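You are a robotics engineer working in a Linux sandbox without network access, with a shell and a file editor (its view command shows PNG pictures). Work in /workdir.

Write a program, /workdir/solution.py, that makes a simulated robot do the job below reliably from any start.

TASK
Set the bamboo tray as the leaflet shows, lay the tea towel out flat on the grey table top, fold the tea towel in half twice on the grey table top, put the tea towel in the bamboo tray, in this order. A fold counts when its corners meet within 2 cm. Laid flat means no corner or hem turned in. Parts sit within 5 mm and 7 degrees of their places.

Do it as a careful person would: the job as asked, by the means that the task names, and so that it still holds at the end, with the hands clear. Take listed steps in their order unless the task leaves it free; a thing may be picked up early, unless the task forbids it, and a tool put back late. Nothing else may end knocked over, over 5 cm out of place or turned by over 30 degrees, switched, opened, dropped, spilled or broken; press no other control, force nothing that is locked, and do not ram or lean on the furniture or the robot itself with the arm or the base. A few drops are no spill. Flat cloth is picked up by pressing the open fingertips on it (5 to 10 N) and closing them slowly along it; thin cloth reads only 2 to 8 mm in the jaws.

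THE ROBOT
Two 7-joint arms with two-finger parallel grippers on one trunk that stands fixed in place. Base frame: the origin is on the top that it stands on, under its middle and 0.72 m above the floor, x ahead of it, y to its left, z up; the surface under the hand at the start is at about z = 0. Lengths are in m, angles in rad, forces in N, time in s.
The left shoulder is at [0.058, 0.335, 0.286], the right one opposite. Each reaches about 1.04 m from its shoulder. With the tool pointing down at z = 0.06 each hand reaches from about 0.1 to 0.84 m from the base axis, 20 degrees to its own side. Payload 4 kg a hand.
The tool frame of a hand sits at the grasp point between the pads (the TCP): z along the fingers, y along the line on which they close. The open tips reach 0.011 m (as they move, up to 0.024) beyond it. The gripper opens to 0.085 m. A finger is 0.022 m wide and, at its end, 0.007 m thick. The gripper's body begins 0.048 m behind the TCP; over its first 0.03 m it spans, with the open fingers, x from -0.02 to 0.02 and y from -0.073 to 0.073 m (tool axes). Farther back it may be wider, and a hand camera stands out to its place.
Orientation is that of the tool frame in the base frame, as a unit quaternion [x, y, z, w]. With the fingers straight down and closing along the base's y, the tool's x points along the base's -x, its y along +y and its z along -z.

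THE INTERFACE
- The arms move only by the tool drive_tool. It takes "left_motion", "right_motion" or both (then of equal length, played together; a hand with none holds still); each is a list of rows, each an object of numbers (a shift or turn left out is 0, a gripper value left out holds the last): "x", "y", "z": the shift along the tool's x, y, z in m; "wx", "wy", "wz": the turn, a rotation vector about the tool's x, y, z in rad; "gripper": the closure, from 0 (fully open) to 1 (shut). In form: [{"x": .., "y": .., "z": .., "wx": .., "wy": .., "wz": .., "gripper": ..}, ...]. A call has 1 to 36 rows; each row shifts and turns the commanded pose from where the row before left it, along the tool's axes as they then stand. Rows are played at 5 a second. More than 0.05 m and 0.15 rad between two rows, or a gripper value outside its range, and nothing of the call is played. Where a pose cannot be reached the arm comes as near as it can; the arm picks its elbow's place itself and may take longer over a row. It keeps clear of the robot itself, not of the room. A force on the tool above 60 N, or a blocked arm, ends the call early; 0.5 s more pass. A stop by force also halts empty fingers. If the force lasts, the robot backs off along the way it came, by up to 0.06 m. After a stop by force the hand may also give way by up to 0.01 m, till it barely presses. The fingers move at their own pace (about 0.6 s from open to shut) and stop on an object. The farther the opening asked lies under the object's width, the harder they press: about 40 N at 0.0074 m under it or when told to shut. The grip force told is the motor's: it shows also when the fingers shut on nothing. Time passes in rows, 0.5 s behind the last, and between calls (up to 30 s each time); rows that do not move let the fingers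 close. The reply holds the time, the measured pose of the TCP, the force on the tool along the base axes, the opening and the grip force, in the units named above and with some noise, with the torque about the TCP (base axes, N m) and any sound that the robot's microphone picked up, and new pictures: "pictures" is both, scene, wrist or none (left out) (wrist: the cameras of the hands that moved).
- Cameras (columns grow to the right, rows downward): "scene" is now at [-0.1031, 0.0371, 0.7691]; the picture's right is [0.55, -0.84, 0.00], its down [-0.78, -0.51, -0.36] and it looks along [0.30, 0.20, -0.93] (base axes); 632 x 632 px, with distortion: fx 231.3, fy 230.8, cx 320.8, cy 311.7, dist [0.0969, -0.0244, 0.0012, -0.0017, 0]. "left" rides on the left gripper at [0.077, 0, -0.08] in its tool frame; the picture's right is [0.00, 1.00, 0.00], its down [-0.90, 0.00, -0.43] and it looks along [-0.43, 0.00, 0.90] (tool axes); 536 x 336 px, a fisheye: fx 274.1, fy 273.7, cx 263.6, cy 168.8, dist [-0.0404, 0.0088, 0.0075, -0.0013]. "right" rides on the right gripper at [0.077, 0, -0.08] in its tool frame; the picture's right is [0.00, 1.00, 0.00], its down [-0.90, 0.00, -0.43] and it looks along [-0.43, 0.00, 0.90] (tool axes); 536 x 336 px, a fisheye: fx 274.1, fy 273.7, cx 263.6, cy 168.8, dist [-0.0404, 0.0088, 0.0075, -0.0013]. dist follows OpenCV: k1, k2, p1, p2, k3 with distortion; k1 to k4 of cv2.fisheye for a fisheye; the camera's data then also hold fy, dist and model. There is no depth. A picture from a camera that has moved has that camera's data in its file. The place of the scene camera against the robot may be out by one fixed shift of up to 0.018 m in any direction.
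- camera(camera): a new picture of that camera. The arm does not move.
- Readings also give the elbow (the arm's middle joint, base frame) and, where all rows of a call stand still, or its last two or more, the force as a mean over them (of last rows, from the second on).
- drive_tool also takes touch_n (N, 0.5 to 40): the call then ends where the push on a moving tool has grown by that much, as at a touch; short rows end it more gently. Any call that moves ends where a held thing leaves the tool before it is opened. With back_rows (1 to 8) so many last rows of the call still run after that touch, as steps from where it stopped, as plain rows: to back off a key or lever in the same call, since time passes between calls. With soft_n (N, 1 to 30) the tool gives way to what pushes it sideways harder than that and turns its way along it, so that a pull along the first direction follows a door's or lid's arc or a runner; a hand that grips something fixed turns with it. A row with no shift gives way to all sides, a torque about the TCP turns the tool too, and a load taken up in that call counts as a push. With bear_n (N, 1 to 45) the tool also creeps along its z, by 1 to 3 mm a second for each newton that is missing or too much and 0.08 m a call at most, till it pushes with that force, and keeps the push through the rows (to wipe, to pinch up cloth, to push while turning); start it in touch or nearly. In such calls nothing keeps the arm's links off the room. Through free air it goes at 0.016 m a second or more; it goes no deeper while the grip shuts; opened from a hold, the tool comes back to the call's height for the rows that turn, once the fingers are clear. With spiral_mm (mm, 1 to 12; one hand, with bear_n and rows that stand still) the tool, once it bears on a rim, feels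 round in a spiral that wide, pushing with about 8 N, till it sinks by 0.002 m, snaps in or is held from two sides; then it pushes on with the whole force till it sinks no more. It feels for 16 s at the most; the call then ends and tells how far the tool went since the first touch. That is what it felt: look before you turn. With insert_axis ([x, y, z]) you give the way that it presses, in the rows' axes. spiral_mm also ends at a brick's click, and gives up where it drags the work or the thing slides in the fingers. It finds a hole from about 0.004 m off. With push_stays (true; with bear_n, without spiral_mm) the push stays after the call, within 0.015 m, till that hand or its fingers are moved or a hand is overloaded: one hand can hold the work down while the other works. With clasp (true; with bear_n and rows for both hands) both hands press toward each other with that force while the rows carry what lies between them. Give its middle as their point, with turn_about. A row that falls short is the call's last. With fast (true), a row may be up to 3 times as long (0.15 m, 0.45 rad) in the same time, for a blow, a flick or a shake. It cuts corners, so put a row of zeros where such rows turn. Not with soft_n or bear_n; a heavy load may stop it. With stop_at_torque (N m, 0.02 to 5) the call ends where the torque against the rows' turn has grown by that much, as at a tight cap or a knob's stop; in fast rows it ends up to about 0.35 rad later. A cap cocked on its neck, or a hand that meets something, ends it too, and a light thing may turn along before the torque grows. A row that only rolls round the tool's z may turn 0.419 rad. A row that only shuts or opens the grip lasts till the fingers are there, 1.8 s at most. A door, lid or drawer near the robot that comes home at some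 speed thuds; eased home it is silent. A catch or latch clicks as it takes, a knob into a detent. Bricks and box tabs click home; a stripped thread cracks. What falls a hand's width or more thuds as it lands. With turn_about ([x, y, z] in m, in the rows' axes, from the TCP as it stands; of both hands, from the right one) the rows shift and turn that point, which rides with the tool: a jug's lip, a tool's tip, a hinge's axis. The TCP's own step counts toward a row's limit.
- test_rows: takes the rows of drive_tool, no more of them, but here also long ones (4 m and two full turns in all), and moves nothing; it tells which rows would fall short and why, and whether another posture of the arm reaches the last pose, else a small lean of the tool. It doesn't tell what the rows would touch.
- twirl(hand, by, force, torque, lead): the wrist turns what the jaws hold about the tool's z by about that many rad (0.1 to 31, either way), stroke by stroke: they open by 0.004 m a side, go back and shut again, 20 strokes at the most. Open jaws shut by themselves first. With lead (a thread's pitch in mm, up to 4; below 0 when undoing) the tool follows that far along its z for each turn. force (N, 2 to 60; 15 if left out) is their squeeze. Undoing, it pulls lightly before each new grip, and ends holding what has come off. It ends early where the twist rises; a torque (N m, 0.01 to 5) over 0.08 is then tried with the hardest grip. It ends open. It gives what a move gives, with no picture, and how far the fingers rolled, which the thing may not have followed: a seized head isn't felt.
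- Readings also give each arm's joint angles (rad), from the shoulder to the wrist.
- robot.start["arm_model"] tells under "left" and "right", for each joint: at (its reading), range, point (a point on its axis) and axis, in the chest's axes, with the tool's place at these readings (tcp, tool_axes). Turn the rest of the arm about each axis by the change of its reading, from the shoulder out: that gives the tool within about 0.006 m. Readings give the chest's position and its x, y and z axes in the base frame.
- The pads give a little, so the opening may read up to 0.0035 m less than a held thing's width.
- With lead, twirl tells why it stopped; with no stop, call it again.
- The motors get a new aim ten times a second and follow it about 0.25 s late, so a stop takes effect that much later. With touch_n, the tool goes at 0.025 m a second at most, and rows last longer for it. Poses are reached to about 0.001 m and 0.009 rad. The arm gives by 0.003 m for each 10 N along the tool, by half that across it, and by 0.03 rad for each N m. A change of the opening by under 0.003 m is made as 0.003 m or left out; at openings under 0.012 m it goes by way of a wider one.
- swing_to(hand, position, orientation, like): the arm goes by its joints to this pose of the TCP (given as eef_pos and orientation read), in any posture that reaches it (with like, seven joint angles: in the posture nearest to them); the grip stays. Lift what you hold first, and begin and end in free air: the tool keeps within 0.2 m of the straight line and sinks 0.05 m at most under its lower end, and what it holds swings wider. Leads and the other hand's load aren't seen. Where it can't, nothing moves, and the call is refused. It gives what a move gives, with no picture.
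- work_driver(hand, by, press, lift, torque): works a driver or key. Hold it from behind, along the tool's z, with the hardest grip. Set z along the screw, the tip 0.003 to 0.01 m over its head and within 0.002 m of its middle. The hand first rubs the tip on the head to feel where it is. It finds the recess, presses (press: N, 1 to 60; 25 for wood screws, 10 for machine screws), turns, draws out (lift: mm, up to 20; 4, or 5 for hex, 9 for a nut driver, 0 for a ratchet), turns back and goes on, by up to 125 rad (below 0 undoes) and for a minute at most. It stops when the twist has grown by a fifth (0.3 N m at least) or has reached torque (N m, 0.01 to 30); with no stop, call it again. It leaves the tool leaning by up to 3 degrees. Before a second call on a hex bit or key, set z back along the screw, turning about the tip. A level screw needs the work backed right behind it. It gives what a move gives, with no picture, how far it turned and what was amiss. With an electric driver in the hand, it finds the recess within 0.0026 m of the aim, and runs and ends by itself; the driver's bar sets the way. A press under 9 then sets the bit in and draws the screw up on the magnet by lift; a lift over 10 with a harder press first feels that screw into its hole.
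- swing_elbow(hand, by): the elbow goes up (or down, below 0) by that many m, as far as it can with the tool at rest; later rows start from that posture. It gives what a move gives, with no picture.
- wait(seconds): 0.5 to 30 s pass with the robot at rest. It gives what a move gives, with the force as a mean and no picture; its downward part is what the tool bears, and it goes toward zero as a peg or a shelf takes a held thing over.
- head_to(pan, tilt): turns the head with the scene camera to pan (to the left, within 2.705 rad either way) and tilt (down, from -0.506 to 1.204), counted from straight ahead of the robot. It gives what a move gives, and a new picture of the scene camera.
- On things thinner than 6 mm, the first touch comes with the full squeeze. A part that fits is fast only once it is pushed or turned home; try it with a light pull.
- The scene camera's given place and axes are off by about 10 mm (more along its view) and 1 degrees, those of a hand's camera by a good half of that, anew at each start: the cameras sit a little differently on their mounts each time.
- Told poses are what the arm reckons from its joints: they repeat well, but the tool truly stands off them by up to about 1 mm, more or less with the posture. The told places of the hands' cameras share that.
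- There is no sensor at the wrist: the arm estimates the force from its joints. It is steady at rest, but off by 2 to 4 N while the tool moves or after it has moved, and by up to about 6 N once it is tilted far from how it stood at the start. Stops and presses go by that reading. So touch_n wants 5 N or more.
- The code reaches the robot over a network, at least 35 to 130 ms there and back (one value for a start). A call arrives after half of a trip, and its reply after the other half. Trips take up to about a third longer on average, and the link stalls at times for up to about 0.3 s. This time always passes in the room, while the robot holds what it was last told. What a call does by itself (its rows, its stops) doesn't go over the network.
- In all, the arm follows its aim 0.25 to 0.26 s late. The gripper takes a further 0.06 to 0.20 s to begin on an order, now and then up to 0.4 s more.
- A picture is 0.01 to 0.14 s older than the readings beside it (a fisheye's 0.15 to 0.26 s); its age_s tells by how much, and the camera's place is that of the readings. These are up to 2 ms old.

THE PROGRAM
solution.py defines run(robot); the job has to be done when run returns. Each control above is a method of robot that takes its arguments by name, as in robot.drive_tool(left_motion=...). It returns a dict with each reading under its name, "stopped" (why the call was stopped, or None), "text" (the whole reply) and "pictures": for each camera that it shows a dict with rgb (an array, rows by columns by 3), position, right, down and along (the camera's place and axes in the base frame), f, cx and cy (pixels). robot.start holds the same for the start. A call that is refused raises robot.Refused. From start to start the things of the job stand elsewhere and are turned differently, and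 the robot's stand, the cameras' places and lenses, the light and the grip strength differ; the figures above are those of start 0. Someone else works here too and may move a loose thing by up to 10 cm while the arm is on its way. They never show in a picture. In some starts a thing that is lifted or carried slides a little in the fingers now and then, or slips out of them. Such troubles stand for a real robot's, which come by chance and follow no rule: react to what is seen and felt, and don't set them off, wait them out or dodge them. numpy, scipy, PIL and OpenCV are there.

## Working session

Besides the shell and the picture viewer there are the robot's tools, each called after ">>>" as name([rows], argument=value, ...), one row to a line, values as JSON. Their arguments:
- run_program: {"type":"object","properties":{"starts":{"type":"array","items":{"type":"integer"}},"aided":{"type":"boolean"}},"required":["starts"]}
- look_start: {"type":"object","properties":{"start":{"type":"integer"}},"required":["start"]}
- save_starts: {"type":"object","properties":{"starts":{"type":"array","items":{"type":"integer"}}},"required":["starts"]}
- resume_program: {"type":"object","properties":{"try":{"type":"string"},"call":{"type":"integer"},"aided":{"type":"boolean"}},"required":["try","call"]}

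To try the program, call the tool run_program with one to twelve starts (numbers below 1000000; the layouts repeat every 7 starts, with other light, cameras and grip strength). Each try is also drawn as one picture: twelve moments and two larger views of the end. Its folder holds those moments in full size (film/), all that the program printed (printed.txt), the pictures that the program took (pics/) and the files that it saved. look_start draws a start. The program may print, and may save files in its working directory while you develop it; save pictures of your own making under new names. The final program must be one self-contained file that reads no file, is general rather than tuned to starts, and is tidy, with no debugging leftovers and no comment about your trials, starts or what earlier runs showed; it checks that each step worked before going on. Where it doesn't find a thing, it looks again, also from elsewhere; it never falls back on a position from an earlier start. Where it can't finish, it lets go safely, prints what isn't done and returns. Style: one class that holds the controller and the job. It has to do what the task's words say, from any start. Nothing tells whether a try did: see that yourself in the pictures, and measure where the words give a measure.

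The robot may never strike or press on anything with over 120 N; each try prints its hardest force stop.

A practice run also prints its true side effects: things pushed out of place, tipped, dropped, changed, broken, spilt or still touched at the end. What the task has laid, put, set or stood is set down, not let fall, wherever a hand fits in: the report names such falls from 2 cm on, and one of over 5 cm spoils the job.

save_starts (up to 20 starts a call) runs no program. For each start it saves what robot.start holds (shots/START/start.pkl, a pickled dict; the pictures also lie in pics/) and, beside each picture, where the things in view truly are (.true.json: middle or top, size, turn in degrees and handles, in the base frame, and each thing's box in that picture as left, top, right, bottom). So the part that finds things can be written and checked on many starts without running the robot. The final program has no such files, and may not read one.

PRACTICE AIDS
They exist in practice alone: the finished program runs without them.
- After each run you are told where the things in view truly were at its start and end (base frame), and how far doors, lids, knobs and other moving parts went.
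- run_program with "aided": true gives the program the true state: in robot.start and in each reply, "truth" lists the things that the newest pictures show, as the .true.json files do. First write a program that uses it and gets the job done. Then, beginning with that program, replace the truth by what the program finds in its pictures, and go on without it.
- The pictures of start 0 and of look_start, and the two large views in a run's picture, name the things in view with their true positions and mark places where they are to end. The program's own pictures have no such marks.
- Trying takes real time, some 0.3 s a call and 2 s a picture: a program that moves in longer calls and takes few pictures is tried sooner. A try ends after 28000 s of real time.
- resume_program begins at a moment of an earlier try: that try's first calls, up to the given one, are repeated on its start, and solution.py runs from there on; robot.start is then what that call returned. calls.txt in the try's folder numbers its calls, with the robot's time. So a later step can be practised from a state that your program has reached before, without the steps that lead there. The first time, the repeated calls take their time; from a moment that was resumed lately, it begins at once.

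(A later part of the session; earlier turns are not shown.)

```bash
cd /workdir && cat src/00_head.py src/05_init.py src/10_motion.py src/50_cloth.py
```

```text
"""Sets a tea tasting tray as its leaflet shows, then spreads, folds and stows the tea towel.

A pose is [x, y, z, yaw, lean_x, lean_y] in the base frame: the fingers point down, the hand's
camera stands out toward yaw, and the fingertips are tipped along the lean vector (rad).
"""
from itertools import combinations, takewhile

import cv2
import numpy as np
from scipy import ndimage
from scipy.optimize import least_squares
from scipy.sparse.csgraph import connected_components
from scipy.spatial.transform import Rotation

UP = np.array([0.0, 0.0, 1.0])
HANDS = ("left", "right")


class TeaTrayJob:
    WRIST = 0.31

    # The tray in its own axes: half sides, heights, and the wells from the largest to the smallest.
    TRAY = np.array([0.13, 0.16])
    RIM, BLOCK, FLOOR = 0.024, 0.018, 0.006
    WELLS = np.array([[-0.0931, 0.1155], [-0.0143, 0.1155], [0.0534, 0.1155], [0.1063, 0.1155]])
    WELL_RADII = (0.0288, 0.0208, 0.0167, 0.0116)
    RECESS = np.array([0.0, -0.041])
    BOARD = np.array([0.115, 0.075])

    # The parts in the leaflet's order. A part is known by the circles (rings) that it shows at the
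    # height rim; it is gripped with the fingertips depth below its top, and ends with its foot at seat.
    PARTS = {
        "cup": dict(height=0.062, rim=0.062, rings=(0.0283, 0.024), grip=0.055, depth=0.03, well=0, seat=0.006),
        "infuser": dict(height=0.052, rim=0.052, rings=(0.029, 0.0272), grip=0.058, depth=0.013, well=0, seat=0.026,
                        into="cup"),
        "lid": dict(height=0.029, rim=0.011, rings=(0.0293,), grip=0.0156, depth=0.014, well=0, seat=0.071,
                    into="infuser"),
        "bowl": dict(height=0.042, rim=0.042, rings=(0.029, 0.026), grip=0.0565, depth=0.018, well=1, seat=0.006,
                     tint=(-1.0, 2.0, -1.0)),
        "jar": dict(height=0.052, rim=0.051, rings=(0.015,), grip=0.031, depth=0.026, well=2, seat=0.006),
        "timer": dict(height=0.072, rim=0.072, rings=(0.0108,), grip=0.022, depth=0.028, well=3, seat=0.006,
                      tint=(-0.5, 0.0, 0.5)),
    }

    # The towel's stripes cross in a lattice of this pitch and count, and run on to a hem by one of these margins.
    PITCH, LATTICE, MARGINS = 0.04, (9, 7), np.array([0.0145, 0.026])
    # The pixel of the towel's maps, and the opening for a pinch.
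    PIXEL, PINCH = 0.002, 0.038

    def __init__(self, robot):
        self.robot = robot
        self.state = robot.start
        self.arms = robot.start["arm_model"]
        self.mounts = {camera: np.zeros(6) for camera in HANDS + ("scene",)}
        self.edge = None
        self.tray = None
        self.board = None
        self.board_home = None
        self.loose = {}
        self.placed = []
        self.held = []
        self.deeper = 0.0
        self.random = np.random.default_rng(0)

    # ------------------------------------------------------------------ geometry

    @staticmethod
    def wrap(angle):
        return (angle + np.pi) % (2 * np.pi) - np.pi

    @staticmethod
    def heading(angle):
        return np.stack([np.cos(angle), np.sin(angle)], -1)

    @staticmethod
    def bearing(vector):
        return np.arctan2(vector[..., 1], vector[..., 0])

    @staticmethod
    def turned(points, angle):
        c, s = np.cos(angle), np.sin(angle)
        return np.asarray(points, float) @ np.array([[c, s], [-s, c]])

    @staticmethod
    def lifted(points, z):
        points = np.asarray(points, float)
        return np.concatenate([points, np.broadcast_to(z, points.shape[:-1])[..., None]], -1)

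    @staticmethod
    def pose(xy, z, yaw, lean=(0.0, 0.0)):
        return np.array([xy[0], xy[1], z, yaw, lean[0], lean[1]], float)

    @staticmethod
    def raised(pose, by):
        return pose + [0, 0, by, 0, 0, 0]

    @staticmethod
    def tool_axes(pose):
        c, s = np.cos(pose[3]), np.sin(pose[3])
        upright = np.array([[c, s, 0], [s, -c, 0], [0, 0, -1]])
        return Rotation.from_rotvec([pose[5], -pose[4], 0]).as_matrix() @ upright

    @staticmethod
    def tip_reach(width):
        """How far the fingertips stand out beyond the TCP at this opening."""
        return 0.024 - 0.013 * (width / 0.085) ** 2.6

    # ------------------------------------------------------------------ arms

    def here(self, hand):
        axes = Rotation.from_quat(self.state[hand + "_orientation"]).as_matrix()
        lean = axes[:2, 2] / np.sinc(np.arccos(np.clip(-axes[2, 2], -1, 1)) / np.pi)
        upright = Rotation.from_rotvec([-lean[1], lean[0], 0]).as_matrix() @ axes
        return np.r_[self.state[hand + "_eef_pos"], self.bearing(upright[:, 0]), lean]

    def width(self, hand):
        return self.state[hand + "_width"]

    def foot(self, hand):
        """Where the arm stands on the table."""
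        return np.add(self.arms[hand]["point"][0], self.state["chest position"])[:2]

    def outward(self, hand, pose):
        """The bearing of the wrist from the arm's foot."""
        return self.bearing(pose[:2] - self.WRIST * self.tool_axes(pose)[:2, 2] - self.foot(hand))

    def forward_kinematics(self, hand, joints):
        arm = self.arms[hand]
        turn, shift = np.eye(3), np.array(self.state["chest position"], float)
        points, axes = [], []
        for point, axis, rest, angle in zip(arm["point"], arm["axis"], arm["at"], joints):
            points.append(turn @ point + shift)
            axes.append(turn @ axis)
            turn = turn @ cv2.Rodrigues(np.multiply(axis, angle - rest))[0]
            shift = points[-1] - turn @ point
        return turn @ arm["tcp"] + shift, turn @ np.transpose(arm["tool_axes"]), np.array(points), np.array(axes)

    def posture(self, hand, pose):
        """Joint angles that reach the pose with the elbow up, or None."""
        sense, out = self.arms[hand]["axis"][0][2], self.outward(hand, pose)
        joints = np.array([sense * out, 0.6, 0, 1.5, 0, 1.0, sense * self.wrap(pose[3] - out)])
        low, high = np.transpose(self.arms[hand]["range"])
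        wanted = self.tool_axes(pose)
        for _ in range(30):
            tcp, tool, points, axes = self.forward_kinematics(hand, joints)
            error = np.r_[pose[:3] - tcp, 0.3 * Rotation.from_matrix(wanted @ tool.T).as_rotvec()]
            if np.linalg.norm(error) < 1e-3:
                return joints
            jacobian = np.vstack([np.cross(axes, tcp - points).T, 0.3 * axes.T])
            jacobian[:, 2] = 0
            joints += jacobian.T @ np.linalg.solve(jacobian @ jacobian.T + 1e-3 * np.eye(6), error)
            joints = np.clip(joints, low + 0.03, high - 0.03)
        return None

    def reachable(self, hand, pose, level=False):
        """The pose, leaned as little as the arm needs to reach it; if level, both fingertips stay equally high."""
        away = self.heading(self.bearing(pose[:2] - self.foot(hand)))
        if np.linalg.norm(pose[:2] - self.foot(hand)) < 0.35:
            away = -away
        if level:
            away = self.heading(pose[3]) * np.sign(away @ self.heading(pose[3]))
        for lean in np.arange(0, 0.3 if level else 1.1, 0.04):
            leaned = pose + np.r_[0, 0, 0, 0, lean * away]
            if self.posture(hand, leaned) is not None:
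                return leaned
        return pose

    def unwound(self, hand, poses):
        """The present pose and the given ones, with yaws that keep the last joint off its stops."""
        path = [self.here(hand)]
        out = self.outward(hand, path[0])
        joint = self.arms[hand]["axis"][0][2] * self.state[hand + "_joint angles"][6]
        twist = joint + self.wrap(path[0][3] - out - joint)
        for pose in poses:
            new_out = self.outward(hand, pose)
            new_twist = self.wrap(pose[3] - new_out)
            path.append(np.r_[pose[:3], path[-1][3] + new_twist - twist + self.wrap(new_out - out), pose[4:]])
            out, twist = new_out, new_twist

    def drive(self, rows, **options):
        """Plays rows for one hand or both; False if the robot stopped early."""
        for first in range(0, len(next(iter(rows.values()))), 36):
            motion = {hand + "_motion": part[first:first + 36] for hand, part in rows.items()}
            self.state = self.robot.drive_tool(**motion, **options)
            if self.state["stopped"]:
                return False
        return True

    def follow(self, ways, step=0.04, opening=None, gradually=False, **options):
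        """Takes each hand in ways through its poses, in step with the other, by at most step a row."""
        paths = {hand: self.unwound(hand, poses) for hand, poses in ways.items()}
        legs = np.diff(list(paths.values()), axis=1)
        needed = np.maximum(np.linalg.norm(legs[..., :3], axis=-1) / step,
                            np.linalg.norm(legs[..., 3:], axis=-1) / min(0.13, 4 * step))
        counts = np.maximum(1, np.ceil(needed.max(0))).astype(int)
        rows = {}
        for hand, path in paths.items():
            poses = [path[0]]
            for start, end, count in zip(path, path[1:], counts):
                poses.extend(np.linspace(start, end, count + 1)[1:])
            rows[hand] = []
            for start, end in zip(poses, poses[1:]):
                axes = self.tool_axes(start)
                turn = Rotation.from_matrix(axes.T @ self.tool_axes(end)).as_rotvec()
                values = np.r_[axes.T @ (end - start)[:3], turn].tolist()
                rows[hand].append(dict(zip(("x", "y", "z", "wx", "wy", "wz"), values)))
            if opening is not None:
                widths = np.linspace(self.width(hand), opening, len(poses) if gradually else 2)[1:]
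                for row, width in zip(rows[hand], widths):
                    row["gripper"] = self.closure(width)
        return self.drive(rows, **options)

    def move(self, hand, *poses, **options):
        return self.follow({hand: poses}, **options)

    def miss(self, hand, pose):
        return np.linalg.norm(self.here(hand)[:3] - pose[:3])

    def swing(self, hand, pose):
        """Goes to a pose in free air by the joints, which also brings the elbow up."""
        joints = self.posture(hand, pose)
        if joints is None:
            return False
        try:
            self.state = self.robot.swing_to(
                hand=hand, position=pose[:3].tolist(), like=joints.tolist(),
                orientation=Rotation.from_matrix(self.tool_axes(pose)).as_quat().tolist())
        except self.robot.Refused:
            return False
        return self.miss(hand, pose) < 0.01

    @staticmethod
    def closure(opening):
        return float(np.clip(1 - opening / 0.085, 0, 1))

    def set_opening(self, hands, opening, rows=1):
        """Opens or shuts the fingers, the more slowly the more rows it is spread over."""
        motion = {hand: [{"gripper": self.closure(width)}
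                         for width in np.linspace(self.width(hand), opening, rows + 1)[1:]] for hand in hands}
        self.drive(motion)


    # ------------------------------------------------------------------ seeing the towel

    def towel_map(self, view, centre, half, z=0.003):
        """The table round the centre from above: its points, their redness and their brightness."""
        points = self.grid(centre, half, self.PIXEL)
        colours = np.log((self.sample(view, self.lifted(points, z)) + 10) / (self.table_colour(view) + 10))
        red = ndimage.gaussian_filter(np.minimum(colours @ [1, -2.5, 1.5], colours @ [1, -1, 0]), 0.8)
        smooth = ndimage.gaussian_filter(np.nan_to_num(red), 1)
        peaks = (smooth == ndimage.maximum_filter(smooth, 9)) & (smooth > 0.3)
        if peaks.sum() < 3:
            return None
        level = np.percentile(red[peaks & np.isfinite(red)], 70)
        weights = np.maximum(smooth - 0.45 * level, 0)
        sums = [ndimage.uniform_filter(weights * part, 7) for part in (points[..., 0], points[..., 1], 1)]
        peaks &= smooth > 0.55 * level
        towel = dict(points=points, red=red, light=colours[..., 2],
                     dots=np.column_stack([part[peaks] / sums[2][peaks] for part in sums[:2]]))
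        self.trace_stripes(towel)
        towel["lattice"] = self.lattice(towel)
        return towel

    def map_values(self, towel, layer, points):
        columns, rows = np.moveaxis((points - towel["points"][0, 0]) / self.PIXEL, -1, 0)
        return ndimage.map_coordinates(towel[layer], [rows, columns], order=1, cval=np.nan)

    def trace_stripes(self, towel):
        """Adds to the map the four stripes of each crossing, which of them end at a hem, and the towel's area."""
        dots, radii = towel["dots"], np.arange(0.0, 0.062, 0.001)
        fan = self.heading(np.radians(np.arange(0, 360, 4)))
        rays = self.map_values(towel, "red", dots[:, None, None] + fan[:, None] * radii[:, None])
        lines = np.nan_to_num(rays[..., 10:30]).clip(0, 0.2).sum(-1).reshape(-1, 2, 45).sum(1)
        first = lines.argmax(1)
        across = first[:, None] + np.arange(16, 30)
        second = first + 16 + np.take_along_axis(lines, across % 45, 1).argmax(1)
        picks = np.column_stack([first, second, first + 45, second + 45]) % 90
        ways, rays = fan[picks], np.take_along_axis(rays, picks[..., None], 1)
        limit = max(0.03, 0.5 * np.percentile(np.nan_to_num(rays[..., 20]), 65))
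        lengths = radii[np.argmax(~(rays > limit) | (radii == radii[-1]), -1)]

        ends = dots[:, None] + ways * lengths[..., None]
        patch = self.grid(np.zeros(2), 0.008, 0.004).reshape(-1, 2)
        beyond = self.map_values(towel, "red", (ends + 0.016 * ways)[:, :, None] + patch).max(-1)
        free = (lengths > 0.007) & (lengths < 0.033) & (beyond < 1.2 * limit)
        owners, outward = np.nonzero(free)[0], ways[free]
        offsets = dots[owners] - dots[owners, None]
        beside = (np.abs(np.linalg.norm(offsets, axis=-1) - self.PITCH) < 0.01) & (outward @ outward.T > 0.85) \
            & (np.abs((offsets * outward).sum(-1)) < 0.016) & (np.abs(lengths[free] - lengths[free][:, None]) < 0.008)
        hems = np.full(free.shape, -1)
        hems[free] = connected_components(beside, directed=False)[1]
        for hem in np.unique(hems[free]):
            if np.median(np.abs(lengths[hems == hem][:, None] - self.MARGINS).min(1)) > 0.003:
                hems[hems == hem] = -1

        near = np.linalg.norm(towel["points"][:, :, None] - dots, axis=-1).min(-1) < 0.06
        stripes = ndimage.binary_opening(near & (towel["red"] > limit))
        apart = ndimage.distance_transform_edt(~stripes) * self.PIXEL > 0.025
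        area = ndimage.binary_fill_holes(ndimage.distance_transform_edt(~apart) * self.PIXEL > 0.025)
        towel.update(ways=ways, lengths=lengths, hems=hems, stripes=stripes, area=area)

    def hem_points(self, towel):
        """For each stripe that ends at a hem: a point to pinch it at, the way out, and the hem's number.

        Fourth comes how many stripes show on both hems of the corner that the stripe is next to, if any;
        there the point keeps its distance from the other hem, too.
        """
        hems = towel["hems"]
        counts = np.bincount(hems.ravel() + 1)[hems + 1] * (hems >= 0)
        dots, arms = np.nonzero(counts > 1)
        ahead, beside = (towel["ways"] * ((counts > 1) * (towel["lengths"] - inset - self.deeper))[..., None]
                         for inset in (0.016, 0.022))
        points = towel["dots"][dots] + ahead[dots, arms] + beside[dots, arms - 1] + beside[dots, arms - 3]
        corners = np.minimum(counts[dots, arms], np.maximum(counts[dots, arms - 1], counts[dots, arms - 3]))
        return points, towel["ways"][dots, arms], hems[dots, arms], corners

    def crossings_beside(self, towel, hem):
        """The row of crossings next to a hem, as far as it shows, also where the hem lies on another layer."""
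        dots, ways = towel["dots"], towel["ways"]
        row = np.argwhere(towel["hems"] == hem).tolist()
        for dot, arm in row:
            for side in (1, 3):
                gaps = np.linalg.norm(dots - dots[dot] - self.PITCH * ways[dot, arm - side], axis=1)
                likeness = ways[gaps.argmin()] @ ways[dot, arm]
                beside = [gaps.argmin(), likeness.argmax()]
                if gaps.min() < 0.009 and likeness.max() > 0.96 and beside not in row:
                    row.append(beside)
        return dots[[dot for dot, _ in row]]

    def rim_points(self, towel):
        """Points a little inside the towel's outline."""
        outline = max(self.outlines(towel["area"]), key=len)
        points = towel["points"][outline[::5, 0, 1], outline[::5, 0, 0]]
        return points + (0.014 + 1.5 * self.deeper) * self.heading(self.bearing(points.mean(0) - points))

    def towel_axes(self, towel):
        """Unit vectors along the stripes: the first near the table edge's direction, the second pointing inward."""
        turns = np.exp(4j * (self.bearing(towel["ways"]) - self.edge[0]))
        return self.heading(self.edge[0] + np.angle(turns.sum()) / 4 + np.array([0, np.pi / 2]))

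    def lattice(self, towel):
        """The top layer's crossings as an array, in their order along the towel's axes; NaN where one doesn't show."""
        dots, axes = towel["dots"], self.towel_axes(towel)
        drooping = self.on_table(dots)[:, 1] < 0.002
        queue = [np.linalg.norm(dots - dots.mean(0), axis=1).argmin()]
        cells = {queue[0]: (0, 0)}
        for dot in queue:
            for step in ((1, 0), (0, 1), (-1, 0), (0, -1)):
                way = step @ axes + towel["ways"][dot, np.argmax(towel["ways"][dot] @ (step @ axes))]
                gaps = np.linalg.norm(dots - dots[dot] - self.PITCH * way / np.linalg.norm(way), axis=1)
                if gaps.min() < 0.009 and gaps.argmin() not in cells and not drooping[gaps.argmin()]:
                    cells[gaps.argmin()] = np.add(cells[dot], step)
                    queue.append(gaps.argmin())
        cells = np.array(list(cells.values()))
        lattice = np.full((*np.ptp(cells, axis=0) + 1, 2), np.nan)
        lattice[tuple((cells - cells.min(0)).T)] = dots[queue]
        return lattice

    def lattice_point(self, lattice, cell):
        """Where the cloth lies at these lattice coordinates, going by the crossings near them."""
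        cells = np.argwhere(np.isfinite(lattice[..., 0]))
        weights = 1 / (0.5 + np.linalg.norm(cells - cell, axis=1)[:, None]) ** 2
        terms = np.column_stack([np.ones(len(cells)), cells - cell])
        return np.linalg.lstsq(terms * weights, lattice[tuple(cells.T)] * weights, rcond=None)[0][0]

    def stripe_ends(self, towel, axis, end):
        """How far the stripes run on beyond the lattice's low (0) or high (1) end of this axis, in any layer."""
        rows = np.moveaxis(towel["lattice"], axis, 0)[::1 - 2 * end]
        outer, inner = (np.array([self.lattice_point(rows, (row, k)) for k in range(rows.shape[1])]) for row in (0, 1))
        ways, radii = self.heading(self.bearing(outer - inner))[:, None], np.arange(0, 0.07, 0.001)
        rays = np.max([self.map_values(towel, "red", outer[:, None] + ways * radii[:, None] + self.turned(ways, np.pi / 2) * aside)
                       for aside in np.linspace(-0.012, 0.012, 7)], axis=0)
        red = rays > 0.5 * np.nanmedian(self.map_values(towel, "red", (outer + inner) / 2))
        return radii[np.argmin(ndimage.grey_closing(red, (1, 7)) & (radii < radii[-1]), 1)]

    def margins(self, towel):
        """How far the hems lie beyond the outer crossings: for each of the towel's axes, backward and forward."""
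        return np.array([[np.median(self.stripe_ends(towel, axis, end)) for end in (0, 1)] for axis in (0, 1)])

    def towel_corners(self, towel, margins):
        """The corners of the top layer, indexed by the low (0) or high (1) end of each of the towel's axes."""
        lattice = towel["lattice"]
        cells = margins / self.PITCH * [-1, 1] + np.outer(np.subtract(lattice.shape[:2], 1), [0, 1])
        return np.array([[self.lattice_point(lattice, (x, y)) for y in cells[1]] for x in cells[0]])

    def lies_open(self, towel):
        """Whether nearly all crossings show in their lattice."""
        if towel is None:
            return False
        shown = np.isfinite(towel["lattice"][..., 0])
        return sorted(shown.shape) == sorted(self.LATTICE) and shown.sum() >= shown.size - 2

    def turned_in(self, towel):
        """How much is missing from the open towel's hems where that is most, and from each of its corners."""
        margins = self.margins(towel)
        hems = [margins[axis, end] - self.stripe_ends(towel, axis, end).min() for axis, end in np.ndindex(2, 2)]
        hems += list(self.PITCH - margins.sum(1))
        places, steps = self.towel_corners(towel, margins), np.arange(-0.006, 0.03, 0.001)
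        corners = np.zeros((2, 2))
        for ends in np.ndindex(2, 2):
            line = places[ends] + np.outer(steps, (1 - 2 * np.array(ends)) @ self.towel_axes(towel))
            light, red = (self.map_values(towel, layer, line) for layer in ("light", "red"))
            bare = (np.abs(light[4:] - light[:-4]) < 0.06) & (red[4:] < 0.15) & (steps[4:] < steps[-1])
            corners[ends] = steps[4 + bare.argmin()]
        self.note('missing',np.array(hems)*1e3,corners.ravel()*1e3)
        return max(hems), corners

    def towel_bounds(self, towel):
        """The towel's axes, and the least and the greatest coordinates along them that any layer reaches."""
        axes = self.towel_axes(towel)
        return axes, *np.percentile(towel["points"][towel["stripes"]] @ axes.T, (0.2, 99.8), axis=0)

    def outer_corner(self, towel, ends):
        """The corner of the outline round all layers, at the low (0) or high (1) end of each of the towel's axes."""
        ways = self.towel_axes(towel) * (2 * np.array(ends) - 1)[:, None]
        places = towel["points"][towel["stripes"]] @ ways.T
        near = np.linalg.norm(places - places[places.sum(1).argmax()], axis=1) < 0.06
        return np.percentile(places[near], 99, axis=0) @ ways

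    def is_folded(self, towel, size, corners, allowed):
        """Whether the folded towel has this size, and its layers meet at these corners (ends: top layer's margins)."""
        if towel is None or min(towel["lattice"].shape[:2]) < 3:
            return False
        _, low, high = self.towel_bounds(towel)
        gaps = [self.stripe_ends(towel, axis, ends[axis])[-ends[1 - axis]] - margins[axis]
                for ends, margins in corners.items() for axis in (0, 1)]
        self.note('X folded', np.round((high - low - size) * 1e3), np.round(np.array(gaps) * 1e3), towel['lattice'].shape[:2])
        return np.abs(high - low - size).max() < allowed + 0.002 and np.abs(gaps).max() < allowed
```

```bash
cd /workdir && cat src/55_spread.py src/90_run.py; cat dev/full.py; cat mk.sh
```

```text
    # ------------------------------------------------------------------ spreading the towel

    def park(self, *hands):
        """Takes the hands up and out of the way."""
        spots = {"left": self.over(0.68, 0.34, 0.33), "right": self.over(-0.08, -0.26, 0.3, -60)}
        ways = {}
        for hand in hands:
            pose = self.here(hand)
            ways[hand] = [self.reachable(hand, self.pose(pose, max(pose[2], 0.2), pose[3], pose[4:])), spots[hand]]
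        self.follow(ways, opening=0.085)
        for hand in hands:
            if abs(self.state[hand + "_joint angles"][2]) > 0.9:
                self.swing(hand, spots[hand])

    def see_towel(self):
        """The map of the free part of the table, or None if the towel doesn't show there."""
        middle = self.spot(0.31, 0.2)
        if self.on_table(self.here("left"))[0] < 0.6 or self.here("left")[2] < 0.3:
            self.park("left")
        self.rise("right", 0.15)
        self.move("right", self.viewpoint("right", self.lifted(middle, 0), 0.385, self.edge[0]), opening=0.085)
        return self.towel_map(self.look("right"), middle, 0.34)

    def can_pinch(self, hand, point, yaw):
        pose = self.reachable(hand, self.pose(point, 0.024, yaw), level=True)
        points = self.hand_points(pose, self.PINCH + self.deeper)
        off_board = np.abs(self.turned(points[points[:, 2] < 0.01, :2] - self.board[:2], -self.board[2])) > self.BOARD + 0.005
        return self.on_table(point)[1] > 0.012 and off_board.any(1).all() and self.clearance(points) > 0.006 \
            and self.posture(hand, pose) is not None

    def pinch(self, poses, opening):
        """Presses the open fingertips on the cloth and closes them slowly along it.

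        False if a hand has none; the next pinch is then wider, and farther in from the hem.
        """
        def at(*heights):
            return {hand: [self.reachable(hand, self.pose(pose, z, pose[3]), level=z < 0.1) for z in heights]
                    for hand, pose in poses.items()}

        opening += self.deeper
        self.follow(at(0.2, 0.07, 0.038), opening=opening)
        self.follow(at(self.tip_reach(opening) + 0.004), step=0.004, touch_n=5)
        closing = [{"gripper": self.closure(width)} for width in np.linspace(opening, 0, 1 + round(opening / 0.0095))[1:]]
        self.drive({hand: [{}] * 3 + closing + [{}] for hand in poses}, bear_n=8)
        self.follow({hand: [self.raised(self.here(hand), 0.008)] for hand in poses})
        caught = all(self.has_cloth(hand) for hand in poses)
        self.deeper = 0.0 if caught else min(self.deeper + 0.008, 0.024)
        if not caught:
            self.let_go(list(poses))
        return caught

    def has_cloth(self, hand):
        return 0.0012 < self.width(hand) < 0.03

    def let_go(self, hands, opening=0.04):
        """Opens the fingers a little and draws them back along their length."""
        self.set_opening(hands, opening, rows=2)
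        self.follow({hand: [self.here(hand) - np.r_[0.05 * self.tool_axes(self.here(hand))[:, 2], 0, 0, 0]]
                     for hand in hands}, step=0.02)

    def comb_out(self, hands, forward):
        """Lets go of a hem just above the table; the rear fingers brush its pinched parts forward and press them flat."""
        starts = {hand: self.here(hand) for hand in hands}
        tips = {hand: pose[:2] + self.tip_reach(0) * self.tool_axes(pose)[:2, 2] for hand, pose in starts.items()}

        def at(ahead, more=0.0):
            return {hand: [self.reachable(hand, self.pose(tips[hand] + ahead * forward, 0.035 + more, pose[3]), level=True)]
                    for hand, pose in starts.items()}

        self.set_opening(hands, 0.03, rows=3)
        self.follow(at(0.032), step=0.01)
        self.drive({hand: [{}] * 6 for hand in hands}, bear_n=8)
        self.follow(at(0.032, 0.05), step=0.02)

    def iron(self, corner, outward, z):
        """Holds the cloth with one fingertip and strokes the other out over the corner, which opens and flattens it."""
        anchor = corner - 0.088 * outward
        reach = self.bearing(anchor - self.foot("right"))
        yaw = reach + self.wrap(2 * (self.bearing(outward) + np.pi / 2 - reach)) / 2
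        lean = self.reachable("right", self.pose(anchor + 0.04 * outward, 0.02, yaw), level=True)[4:]

        def at(width, z):
            rise = np.interp(width, (0.05, 0.057, 0.072, 0.08), (0, 0.012, 0.006, 0))
            pose = self.pose(anchor, 0, yaw, lean + np.arcsin(rise / width) * outward)
            _, sideways, down = self.tool_axes(pose).T
            sideways = sideways * np.sign(sideways[:2] @ outward)
            return np.r_[self.lifted(anchor, z) + (width / 2 + 0.0035) * sideways - self.tip_reach(width) * down, pose[3:]]

        widths = list(takewhile(lambda width: self.clearance(self.hand_points(at(width, z), width)) > 0,
                                np.linspace(0.03, 0.085, 17)[1:]))
        if not widths:
            return
        self.move("right", self.reachable("right", at(0.03, 0.07)), at(0.03, z + 0.008), opening=0.03)
        self.drive({"right": [{}] * 7}, bear_n=6)
        z = self.here("right")[2] - at(0.03, 0)[2]
        self.move("right", *(at(width, z) for width in widths), opening=widths[-1], gradually=True, bear_n=6)
        self.rise("right", 0.08)

    def iron_corners(self, towel, corners, z=0.0):
        """Irons these corners of the towel (ends of its axes: place)."""
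        for ends, place in corners.items():
            self.iron(place, (2 * np.array(ends) - 1) @ self.towel_axes(towel) / np.sqrt(2), z)

    def trail(self, hand):
        """Lays the towel that hangs from one hand across the free table, so that it trails behind the hand."""
        pose = self.here(hand)
        way = [(0.15, 0.02, 0.41), (0.18, 0.05, 0.36), (0.31, 0.21, 0.2), (0.42, 0.36, 0.036)]
        way = [self.pose(pose, max(pose[2], 0.3), pose[3], pose[4:])] + [self.over(*place, -37) for place in way]
        self.move(hand, *(self.reachable(hand, pose, level=pose[2] < 0.1) for pose in way), step=0.03)
        self.let_go([hand], 0.03)

    def search_towel(self):
        """The map of the towel, wherever it lies on the table."""
        self.park("right")
        self.rise("left", 0.25)
        for along, inward in ((0.89, 0.4), (0.85, 0.15), (0.6, 0.25), (0.85, 0.6), (0.3, 0.3), (0.1, 0.3)):
            target = self.spot(along, inward)
            towel = self.towel_map(self.look_at("left", self.lifted(target, 0), 0.27, self.edge[0]), target, 0.3)
            if towel is not None and len(towel["dots"]) > 5:
                return towel
        raise RuntimeError("the tea towel was not found")

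    def draw_out(self, towel):
        """Takes the towel by its plainest corner, or else far from where it was held, and trails it across the table."""
        middle = towel["dots"].mean(0)
        grips = [(0.1 * corner, point, self.bearing(way) - np.pi / 2)
                 for point, way, _, corner in zip(*self.hem_points(towel)) if corner > 2]
        grips += [(0.5 * min(np.linalg.norm(point - place) for place in self.held or [middle]), point, self.bearing(middle - point))
                  for point in self.rim_points(towel)]
        for _, point, yaw in sorted(grips, key=lambda grip: -grip[0] - 0.02 * self.random.random()):
            yaw += np.pi * (abs(self.wrap(yaw - self.bearing(point - self.foot("left")))) > 2.7)
            if self.can_pinch("left", point, yaw):
                break
        else:
            raise RuntimeError("the tea towel lies out of reach")
        self.note('draw',self.on_table(point))
        self.park("right")
        if self.pinch({"left": self.pose(point, 0, yaw)}, self.PINCH):
            along, inward = self.on_table(middle)
            way = [self.pose(point, 0.1, yaw), self.pose((point + middle) / 2, 0.3, yaw)]
            if along > 0.5:
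                way += [self.over(along - 0.02, inward - 0.05, 0.48, -37), self.over(along - 0.07, 0.18, 0.49, -37)]
            self.move("left", *(self.reachable("left", pose) for pose in way + [self.over(0.35, 0.11, 0.49, -37)]))
            self.trail("left")

    def pair(self, middle, z, direction, span, skew):
        """Poses for both hands on a line through the middle, the left one toward the direction, cameras inward."""
        half = span / 2 * self.heading(direction)
        return {"left": self.reachable("left", self.pose(middle + half, z, direction + np.pi + skew), level=z < 0.1),
                "right": self.reachable("right", self.pose(middle - half, z, direction + skew), level=z < 0.1)}

    def follow_pairs(self, *pairs, **options):
        return self.follow({hand: [pair[hand] for pair in pairs] for hand in HANDS}, **options)

    def choose_grips(self, options):
        """Of the scored pairs of points the best that both hands can pinch, or None."""
        slant = self.edge[0] + np.pi / 4
        for score, *points in sorted(options, key=lambda option: -option[0])[:200]:
            right, left = sorted(points, key=lambda point: point @ self.heading(slant))
            middle, direction, span = (left + right) / 2, self.bearing(left - right), np.linalg.norm(left - right)
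            direction, skew = slant + self.wrap(direction - slant), 0.45 * (span < 0.225)
            if span > 0.19 and self.on_table(left)[0] > 0.28 and np.all(np.abs(self.on_table([left, right]) - [0.285, 0.225]) < 0.22) and all(
                    self.can_pinch(hand, pose[:2], pose[3])
                    for hand, pose in self.pair(middle, 0.024, direction, span, skew).items()):
                self.note('grips',score,self.on_table(middle),np.degrees(direction-self.edge[0]),span)
                return middle, direction, span, skew
        return None

    def hem_grips(self, towel):
        """Grips at the ends of the longest stretch of one hem, or None.

        A hem may run on over another layer to the end of the outline; where its row of crossings doesn't show, it
        counts for less. Hems toward the table's edge and the tray are liked best: the towel is then laid down turned
        over, which bends the pinched creases back.
        """
        (points, ways, hems, corners), rim = self.hem_points(towel), self.rim_points(towel)
        options = []
        for hem in np.unique(hems):
            own, way = points[hems == hem], self.heading(self.bearing(ways[hems == hem].sum(0)))
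            along, middle = self.turned(way, np.pi / 2), own.mean(0)
            row = self.crossings_beside(towel, hem) @ along
            grips = [(point, -0.5 * abs((point - middle) @ way)) for point in rim[np.abs((rim - middle) @ way) < 0.03]]
            grips += [(point, 0.12 * (corner > 1)) for point, corner in zip(own, corners[hems == hem])]
            liking = 0.03 * way @ self.heading(self.edge[0] - np.pi / 4)
            for (first, bonus), (second, other_bonus) in combinations(grips, 2):
                stretch = np.sort([first @ along, second @ along])
                unseen = max(row.min() - stretch[0], 0) + max(stretch[1] - row.max(), 0)
                if 0.19 < np.ptp(stretch) < 0.35 and unseen < 0.6 * np.ptp(stretch):
                    score = np.ptp(stretch) - 0.5 * unseen + bonus + other_bonus + liking
                    options.append((score + 0.01 * self.random.random(), first, second))
        return self.choose_grips(options)

    def diagonal_grips(self, towel):
        """Grips at two opposite corners, or None unless the towel's outline is long enough to reach from one to the other."""
        options = [(np.linalg.norm(first - second), first, second) for first, second in combinations(self.rim_points(towel), 2)]
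        return self.choose_grips([option for option in options if option[0] > 0.33])

    def sweep(self, end, direction, span, skew, sense, way):
        """Lays down what hangs from both hands, going by way of these distances before the end and these heights."""
        forward = sense * self.heading(direction + np.pi / 2)
        if all(self.has_cloth(hand) for hand in HANDS):
            self.follow_pairs(*(self.pair(end - back * forward, z, direction, span, skew) for back, z in way), step=0.025)
        return self.lay_down(forward)

    def lay_out(self, middle, direction, span, skew):
        """Lifts the pinched towel with both hands, pulls it taut between them and lays it down behind them.

        Held by a hem, it is drawn in over the table's edge, which combs out the low hem.
        False if it has ended up trailing from one hand.
        """
        centre, slant = self.spot(0.283, 0.198), self.edge[0] + np.pi / 4
        self.follow_pairs(self.pair(middle, 0.12, direction, span - 0.006, skew),
                          self.pair((middle + centre) / 2, 0.28, (direction + slant) / 2, span - 0.006, skew),
                          self.pair(centre, 0.39, slant, span - 0.006, skew))
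        if all(self.has_cloth(hand) for hand in HANDS):
            self.follow_pairs(self.pair(centre, 0.39, slant, 0.43, skew), step=0.0013, touch_n=5)
        span = np.linalg.norm(self.here("left")[:2] - self.here("right")[:2]) - 0.005
        self.note('span',span,self.width('left'),self.width('right'))
        if span > 0.35:
            return self.sweep(centre, slant, span, skew, 1,
                              [(0.25, 0.39), (0.25, 0.27), (0.17, 0.21), (0.085, 0.135), (0.04, 0.085), (0, 0.034)])
        along, inward, z = min(0.304, 0.466 - span / 2), 0.32, 0.225
        if span < 0.275:
            along, inward, z = max(0.305, 0.435 - span / 2), 0.37, 0.305
        return self.sweep(self.spot(along, inward), self.edge[0], span, skew, 1,
                          [(inward + 0.05, 0.39), (inward + 0.05, z), (inward - 0.11, z), (0.06, 0.075), (0, 0.036)])

    def lay_down(self, forward):
        """Ends a move with both hands; False where one has lost its hold, so that the other had to trail the towel."""
        holders = [hand for hand in HANDS if self.has_cloth(hand)]
        if len(holders) == 2 and self.here("left")[2] < 0.06:
            self.comb_out(HANDS, forward)
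            return True
        idle = [hand for hand in HANDS if hand not in holders[:1]]
        self.let_go(idle)
        self.park(*idle)
        for hand in holders[:1]:
            self.trail(hand)
        return False

    def lies_ready(self, towel):
        """Whether the towel lies open on the free table, with its long sides along the table's edge."""
        if not self.lies_open(towel):
            return False
        along, inward = self.on_table(self.towel_corners(towel, self.margins(towel))).T
        self.note('ready',along,inward)
        return 0.108 < along.min() < along.max() < 0.502 and 0 < inward.min() < inward.max() < 0.4 \
            and np.ptp(along) > np.ptp(inward) + 0.04

    def spread_towel(self):
        """Picks the towel up and lays it down till it lies flat; gives its map.

        When laying no longer brings more of its crossings to light, it is drawn out anew by another part.
        """
        most, idle, allowed = 0, 0, 0.0095
        for _ in range(40):
            towel = self.see_towel()
            self.mark('SEEN')
            if self.lies_ready(towel):
                hems, corners = self.turned_in(towel)
                if max(hems, corners.max()) < 0.035:
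                    places = self.towel_corners(towel, self.margins(towel))
                    self.iron_corners(towel, {ends: places[ends] for ends in np.ndindex(2, 2)
                                              if ends[1] or corners[ends] > 0.005})
                    towel = self.see_towel()
                    self.mark('IRONED')
                    if self.lies_open(towel) and max(map(np.max, self.turned_in(towel))) < allowed:
                        return towel
                    allowed = min(allowed + 0.002, 0.02)
            shown = 0 if towel is None else len(towel["dots"])
            grips = None
            if shown <= 5:
                towel = self.search_towel()
            elif most == 0:
                grips = self.diagonal_grips(towel) or self.hem_grips(towel)
            elif shown > most + 3 or idle < (2 if shown < 48 else 8):
                grips = self.hem_grips(towel)
            if grips is None:
                self.draw_out(towel)
                most = 0
            elif self.pinch(self.pair(grips[0], 0.024, *grips[1:]), self.PINCH):
                idle = 1 if shown > most + 3 else idle + 1
                most = max(most, shown) if self.lay_out(*grips) else 0
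            self.held = [self.here(hand)[:2] for hand in HANDS if self.here(hand)[2] < 0.15]
        raise RuntimeError("the tea towel could not be laid flat")


def run(robot):
    TeaTrayJob(robot).do_job()
def run(robot):
    r=Spy(robot); j=r.job=TeaTrayJob(r); END[0]=1500; j.do_job(); log('NOTE X done',j.state['time_s'])
#!/bin/bash
# mk.sh [experiment.py]: builds solution.py from src (with the dev harness if an experiment is given)
cd /workdir
cat src/[0-8]*.py > dev/job.py
if [ -n "$1" ]; then cat dev/job.py dev/harness.py "$1" > solution.py; else python3 dev/final.py; fi
python3 -m py_compile solution.py && date
```

```bash
cd /workdir && cp -r src dev/src_0935 && cat dev/sub.py && cat dev/harness.py && cat dev/x.sh && cat dev/bias.py
```

```text
import re
def sub(path,name,new):
    s=open(path).read(); m=re.search(r'    def '+name+r'\(.*?(?=\n    def |\n    @|\Z)',s,re.S); assert m,name
    open(path,'w').write(s[:m.start()]+new.strip('\n')+('\n' if new else '')+s[m.end()+(0 if new else 1):])
def rep(path,*pairs):
    s=open(path).read()
    for a,b in zip(pairs[::2],pairs[1::2]):
        assert a in s,a
        s=s.replace(a,b)
    open(path,'w').write(s)

import pickle, time
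U=np.array([1,1])/2**.5; V=np.array([-1,1])/2**.5
def uv(p): p=np.asarray(p,float); return np.stack([p[...,:2]@U,p[...,:2]@V],-1)
def uvz(p): p=np.asarray(p,float); return np.concatenate([uv(p),p[...,2:3]],-1)
def xy(u,v): return u*U+v*V
def Y(a): return np.radians(a+45)
def P(u,v,z,yaw,lean=0,toward=0): return TeaTrayJob.pose(xy(u,v),z,Y(yaw),np.radians(lean)*TeaTrayJob.heading(Y(toward)))
def r3(a,n=3): return np.round(np.asarray(a,float),n).tolist()
LOG=open('log.txt','w')
def log(*a): print(*a,file=LOG,flush=True)
class Spy:
    """logs calls and saves pictures with their truth"""
    def __init__(s,robot):
        s._r=robot; s.Refused=robot.Refused; s.n=0; s.truth={t['name']:t for t in robot.start.get('truth',[])}; s.last=robot.start
        s.start=dict(robot.start); s.start.setdefault('arm_model',ARM); s.job=None; s.t0=time.time()
        pickle.dump(s.start,open('start.pkl','wb'))
    def __getattr__(s,name):
        f=getattr(s._r,name)
        def g(**k):
            s.n+=1
            try: r=f(**k)
            except s.Refused as e: log(s.n,name,'REFUSED',e); raise
            if r.get('pictures'):
                s.truth={t['name']:t for t in r.get('truth',[])}
                for c,pic in r['pictures'].items():
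                    pickle.dump(dict(pic=pic,cam=c,truth=r.get('truth'),state={k:v for k,v in s.last.items() if k not in('pictures','truth','arm_model','text')},mount={k:v.copy() for k,v in s.job.mounts.items()},edge=s.job.edge,tray=s.job.tray),open(f'p{s.n:04d}_{c}.pkl','wb'))
                t=s.truth.get('tea towel')
                log(s.n,name,k.get('camera'),*(['towel',r3(uvz(t['own_corners'])),t['lies_open'],t['top_z']] if t and s.towel else []))
            if 'left_eef_pos' in r and name!='test_rows':
                s.last=r
                hs=[h for h in HANDS if h+'_motion' in k or k.get('hand')==h]
                if name!='camera':
                  log(s.n,name,'t%.0f/%.0f'%(r['time_s'],time.time()-s.t0),{a:b for a,b in k.items() if 'motion' not in a and a not in('position','orientation','like','hand')} or '',
                    *[f"{h[0]}{r3(uvz(r[h+'_eef_pos']),4)} w{r[h+'_width']} F{r[h+'_wrist_force']} q{r3(r[h+'_joint angles'],1)}" for h in hs],(r['stopped'] or '')[:150],
                    *[l[:140] for l in r['text'].split('\n') if ('sound' in l or 'short' in l or 'heard' in l or 'spiral' in l)])
            return r
        return g
    towel=False
ARM={'left': {'at': [-0.3831, 0.41539, 0.44942, 1.47061, -0.18186, 1.29748, -2.29197], 'range': [[-3.05433, 3.05433], [-2.19911, 2.19911], [-3.05433, 3.05433], [0.03491, 2.53073], [-3.05433, 3.05433], [-2.04204, 2.04204], [-3.05433, 3.05433]], 'point': [[0.06, 0.33, -0.1283], [0.058, 0.335, 0.0], [0.1343, 0.3726, 0.1925], [0.2176, 0.4, 0.3839], [0.3547, 0.5462, 0.3265], [0.4223, 0.6226, 0.2979], [0.4222, 0.6226, 0.1304]], 'axis': [[0.0, 0.0, -1.0], [-0.3738, 0.9275, 0.0], [0.3743, 0.1508, 0.915], [-0.7054, 0.6868, 0.1753], [0.6364, 0.7226, -0.2701], [-0.7502, 0.6612, 0.0013], [-0.0011, 0.0007, -1.0]],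 'slides': [False, False, False, False, False, False, False], 'tcp': [0.4221, 0.6227, -0.0116], 'tool_axes': [[-1.0, 0.0012, 0.0011], [0.0012, 1.0, 0.0007], [-0.0011, 0.0007, -1.0]]}, 'right': {'at': [0.89989, 0.48293, 0.01361, 1.36886, -0.00628, 1.2877, 2.25531], 'range': [[-3.05433, 3.05433], [-2.19911, 2.19911], [-3.05433, 3.05433], [0.03491, 2.53073], [-3.05433, 3.05433], [-2.04204, 2.04204], [-3.05433, 3.05433]], 'point': [[0.06, -0.33, -0.1283], [0.0642, -0.3333, 0.0], [0.1299, -0.2608, 0.1864], [0.1857, -0.1803, 0.3726], [0.3075, -0.0211, 0.3148], [0.3717, 0.0578, 0.2855], [0.3718, 0.0582, 0.118]], 'axis': [[0.0, 0.0, 1.0], [-0.7832, 0.6217, 0.0], [-0.2887, -0.3637, -0.8857], [-0.7757, 0.6311, -0.0063], [-0.6078, -0.7442, 0.2772], [-0.7746, 0.6325, -0.0003], [-0.0017, -0.0016, 1.0]], 'slides': [False, False, False, False, False, False, False], 'tcp': [0.3721, 0.0584, -0.024], 'tool_axes': [[-1.0, 0.0002, -0.0017], [0.0002, 1.0, 0.0016], [0.0017, 0.0016, -1.0]]}}
def tw(r,cam='scene'):
    r.towel=True; r.camera(camera=cam); t=r.truth.get('tea towel')
    return None if t is None else np.array(t['own_corners'])
def look(j,h):
    j.robot.towel=True; j.state=j.robot.wait(seconds=0.5); j.robot.camera(camera=h)
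def pinch(j,ps,op=0.04,force=7):
    j.follow({h:[np.r_[p[:2],0.07,p[3:]],np.r_[p[:2],0.034,p[3:]]] for h,p in ps.items()},opening=op)
    for h,p in ps.items():
        j.move(h,np.r_[p[:2],0.01,p[3:]],step=0.004,touch_n=5)
        j.drive({h:[dict(gripper=float(g)) for g in np.linspace(j.closure(op),1,6)[1:]]+[{}]},bear_n=force)
def cp(j,h,c,i,k,m,along=0.02,inw=0.015,flip=False):
    """pinch pose at corner i, hem toward k, other hem toward m"""
    a=c[k,:2]-c[i,:2]; a/=np.linalg.norm(a); b=np.array([-a[1],a[0]]); b*=np.sign(b@(c[m,:2]-c[i,:2]))
    yaw=j.bearing(a if a@U>0 else -a)
    return j.reachable(h,j.pose(c[i,:2]+along*a+inw*b,0.025,yaw))
def hp(j,h,corner,a,body,along=0.02,inw=0.013,pref=0):
    """pinch pose: corner, hem direction a, a point on the body side"""
    a=a[:2]/np.linalg.norm(a[:2]); b=np.array([-a[1],a[0]]); b*=np.sign(b@(body[:2]-corner[:2]))
    yaw=j.bearing(a)+(np.pi if h=='left' else 0)*0+pref
    return j.reachable(h,j.pose(corner[:2]+along*a+inw*b,0.025,yaw))
def lay(j,drop,vend,uc=0.305,travel=None):
    L,R=HANDS; r=j.robot; a,b=j.here(L),j.here(R); d=a[:2]-b[:2]; span=np.linalg.norm(d); rot=j.wrap(Y(0)-j.bearing(d))
    yl,yr=a[3]+rot,b[3]+rot; v0=vend-(travel or drop+0.06)
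    def at(v,z,span): return {L:j.reachable(L,j.pose(xy(uc+span/2,v),z,yl)),R:j.reachable(R,j.pose(xy(uc-span/2,v),z,yr))}
    def go(ps,**k): return j.follow({h:[p[h] for p in ps] for h in HANDS},**k)
    go([{L:j.raised(a,0.08),R:j.raised(b,0.08)},at(v0,drop+0.04,span-0.01)])
    go([at(v0,drop+0.04,span+0.1)],step=0.002,touch_n=5)
    span=np.linalg.norm(j.here(L)[:2]-j.here(R)[:2])-0.006; log('span',span); tw(r)
    go([at(v0+0.03,drop+0.01,span),at(v0+0.3*(vend-v0),0.85*drop,span),at(v0+0.7*(vend-v0),0.4*drop,span),at(vend,0.034,span)],step=0.03)
    tw(r); j.set_opening([L,R],0.04)
    j.follow({L:[j.raised(j.here(L),0.06),P(0.55,-0.08,0.25,0)],R:[j.raised(j.here(R),0.06),P(0.3,-0.13,0.3,0)]},opening=0.085)
    look(j,R); return tw(r)
def pinch2(j,ps,op=0.024,force=8):
    j.follow({h:[np.r_[p[:2],0.07,p[3:]],np.r_[p[:2],0.036,p[3:]]] for h,p in ps.items()},opening=op)
    j.follow({h:[np.r_[p[:2],0.029,p[3:]]] for h,p in ps.items()},step=0.004,touch_n=5)
    j.drive({h:[{},{},{}]+[dict(gripper=float(g)) for g in np.linspace(j.closure(op),1,5)[1:]]+[{}] for h in ps},bear_n=force)
    if min(j.width(h) for h in ps)<0.0006: raise SystemExit('missed')
def tc(j,h):
    look(j,h); return np.array(j.robot.truth['tea towel']['own_corners'])
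def fold(j,ends,H,lean,zend=0.034):
    S={h:j.here(h) for h in ends}; ways={}
    for h,e in ends.items():
        s=S[h]; d=e-s[:2]; n=d/np.linalg.norm(d)
        ways[h]=[j.reachable(h,j.pose(s[:2]+d*t,zend+H*z,s[3],-n*np.radians(lean)*k)) for t,z,k in [(0.1,0.25,0),(0.3,0.8,0),(0.5,1,0.3),(0.75,0.75,0.7),(0.93,0.3,1),(1,0,1)]]
    j.follow(ways,step=0.02); tw(j.robot)
    j.set_opening(list(ends),0.025,2)
    j.follow({h:[j.here(h)+np.r_[-0.045*j.tool_axes(j.here(h))[:,2],0,0,0]] for h in ends},step=0.02)
def lay3(j,drop,end,way,travel):
    """lays along table yaw `way`, the hands' middle ending at end (u,v)"""
    L,R=HANDS; r=j.robot; a,b=j.here(L),j.here(R); d=a[:2]-b[:2]; span=np.linalg.norm(d)
    n=j.heading(Y(way)); t=j.heading(Y(90 if way==0 else 0)); rot=j.wrap(j.bearing(t)-j.bearing(d)); yl,yr=a[3]+rot,b[3]+rot; e=xy(*end)
    def at(k,z,span): c=e-n*travel*(1-k); return {L:j.reachable(L,j.pose(c+t*span/2,z,yl)),R:j.reachable(R,j.pose(c-t*span/2,z,yr))}
    def go(ps,**k): return j.follow({h:[p[h] for p in ps] for h in HANDS},**k)
    go([{L:j.raised(a,0.08),R:j.raised(b,0.08)},at(0.4,drop+0.04,span-0.01),at(0,drop+0.04,span-0.01)])
    go([at(0,drop+0.04,span+0.1)],step=0.002,touch_n=5)
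    span=np.linalg.norm(j.here(L)[:2]-j.here(R)[:2])-0.006; log('span',span); tw(r)
    go([at(0.1,drop+0.01,span),at(0.3,0.85*drop,span),at(0.5,0.63*drop,span),at(0.7,0.4*drop,span),at(1,0.034,span)],step=0.03)
    j.set_opening([L,R],0.04)
    j.follow({h:[j.raised(j.here(h),0.08)] for h in HANDS})
    return tw(r)
def restore(j,state):
    j.mounts={k:np.array(v) for k,v in state['mount'].items()}; j.edge=np.array(state['edge']); j.tray=np.array(state['tray']); j.placed=list(j.PARTS); j.robot.towel=True; j.board=np.r_[j.spot(-0.01,0.125),j.edge[0]]
def rep(j,tag):
    t=j.robot.truth.get('tea towel')
    if not t: log('NOTE REP',tag,'unseen'); return
    c=uvz(t['own_corners']); d=lambda a,b:np.linalg.norm(c[a]-c[b])
    s=' '.join(f"{a}{b}:{(c[b]-c[a])[0]*1e3:.0f}/{(c[b]-c[a])[1]*1e3:.0f}|{d(a,b)*1e3:.0f}" for a in range(4) for b in range(a+1,4) if d(a,b)<0.12)
    log('NOTE REP',tag,j.robot.n,s,'z',np.round(c[:,2]*1e3).astype(int).tolist(),t['lies_open'],t['top_z'])
def stage(j,tag,ends):
    out=[]
    for h in HANDS:
        v=j.look(h); t=j.towel_map(v,j.here(h)[:2],0.16,0.006); d=uv(t['dots']); e=ends[h]
        d=d[(np.abs(np.abs(d[:,1]-e[1])-0.06)<0.025)]; out.append(h[0]+str(np.sort(np.round((d[:,0]-e[0])*1e3).astype(int)).tolist()))
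    c=uvz(j.robot.truth['tea towel']['own_corners']); k={h:np.argsort(np.abs(c[:,1]-ends[h][1]))[:2] for h in HANDS}
    log('NOTE',tag,j.robot.n,*out,*[h[0]+str(np.round((c[np.sort(k[h])]-np.r_[ends[h],0])*1e3).astype(int).tolist()) for h in HANDS])
def dogs(j,t):
    c=np.array(j.robot.truth['tea towel']['own_corners']); I=j.towel_corners(t,j.margins(t)).reshape(4,2); ax=j.towel_axes(t); out={}
    for i,s in zip(I,np.array([[-1,-1],[-1,1],[1,-1],[1,1]])):
        k=np.linalg.norm(c[:,:2]-i,axis=1).argmin(); d=s@ax/2**.5
        out[int(k)]=dict(c=i,d=d,tip=(i-c[k,:2])@d,side=(i-c[k,:2])@j.turned(d,np.pi/2),z=c[k,2],g=any(np.linalg.norm(h-i)<0.09 for h in j.held))
    return out
def dtxt(D): return ' '.join(f"{k}{'*' if D[k]['g'] else ':'}{D[k]['tip']*1e3:.0f}/{D[k]['side']*1e3:.0f}/z{D[k]['z']*1e3:.0f}" for k in sorted(D))
rng=np.random.default_rng(int(time.time()*1e6)%2**31)
END=[1e9]
def mark(j,tag):
    r=j.robot; r.towel=True
    if 'tea towel' not in r.truth: log('NOTE X',tag,r.n); return
    if tag in('SEEN','IRONED'):
        t=sys._getframe(2).f_locals['towel']
        if t is None or not j.lies_open(t): log('NOTE X shut',r.n,r.truth['tea towel']['lies_open'])
        else: h,c=j.turned_in(t); log('NOTE X',dict(SEEN='open',IRONED='iron')[tag],r.n,dtxt(dogs(j,t)),'seen %.0f/%.0f'%(h*1e3,c.max()*1e3),'R'*int(j.lies_ready(t)))
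        if j.state['time_s']>END[0] and not j.lies_ready(t): raise RuntimeError('time')
        return
    if tag=='HUNG': r.camera(camera='scene')
    rep(j,tag)
import sys
#!/bin/bash
cd /workdir; for d in runs/$1*_start${2:-}*; do echo "== ${d: -8}"; grep -E "NOTE (X|REP|grips|span|draw|felt)|REFUSED" $d/log.txt | grep -v "REP FLAT" | sed -E 's/NOTE (X |REP )?//; s/grips .* \[.*\] ([-0-9]+)[.0-9]* 0\.([0-9]{2}).*/g\1:\2/; s/span 0\.([0-9]{2}).*/s\1/; s/draw.*/draw/; s/shut [0-9]+ 0?//' | tr '\n' ' ' | tr -d ',' | sed -E 's/ (open|iron|FOLD|IRON|STOW)/\n  \1/g'; echo; done
# corners in their roles (near/far x top/low), in mm in the table frame
import sys,glob,re,numpy as np
I=lambda a:' '.join('%3d'%round(x*1e3) for x in a); A={}
for f in sorted(sum((glob.glob(f'/workdir/runs/{b}*/log.txt') for b in sys.argv[1:]),[])):
    for l in open(f):
        m=re.match(r'\d+ camera \w+ towel (\[\[.*\]\])',l)
        if m: c=np.array(eval(m.group(1)))
        m=re.match(r'NOTE REP (FLAT|FOLD1|IRON1|FOLD2|IRON2|STOWED)',l)
        if not m: continue
        t=m.group(1)
        if t=='FLAT':
            o=np.argsort(c[:,0]); nl,nt=o[:2][np.argsort(c[o[:2],1])]; fl,ft=o[2:][np.argsort(c[o[2:],1])]; print(); print(f[-15:-8],end=' ')
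        elif t in('FOLD1','IRON1'): v=np.r_[(c[nt]-c[nl]),(c[ft]-c[fl])]; A.setdefault(t,[]).append(v); print(t[0],I(v),'|',end=' ')
        else:
            d=max(np.linalg.norm(a-b) for a in c for b in c); mid=(c[fl]+c[ft])/2; v=np.r_[c[nl]-mid,c[nt]-mid,d]
            if d<0.04: A.setdefault(t,[]).append(v)
            print(t,I(v) if t!='STOWED' else I([d]),'|',end=' ')
print()
for t,v in A.items(): print(t,len(v),I(np.mean(v,0)),' sd',I(np.std(v,0)))
```

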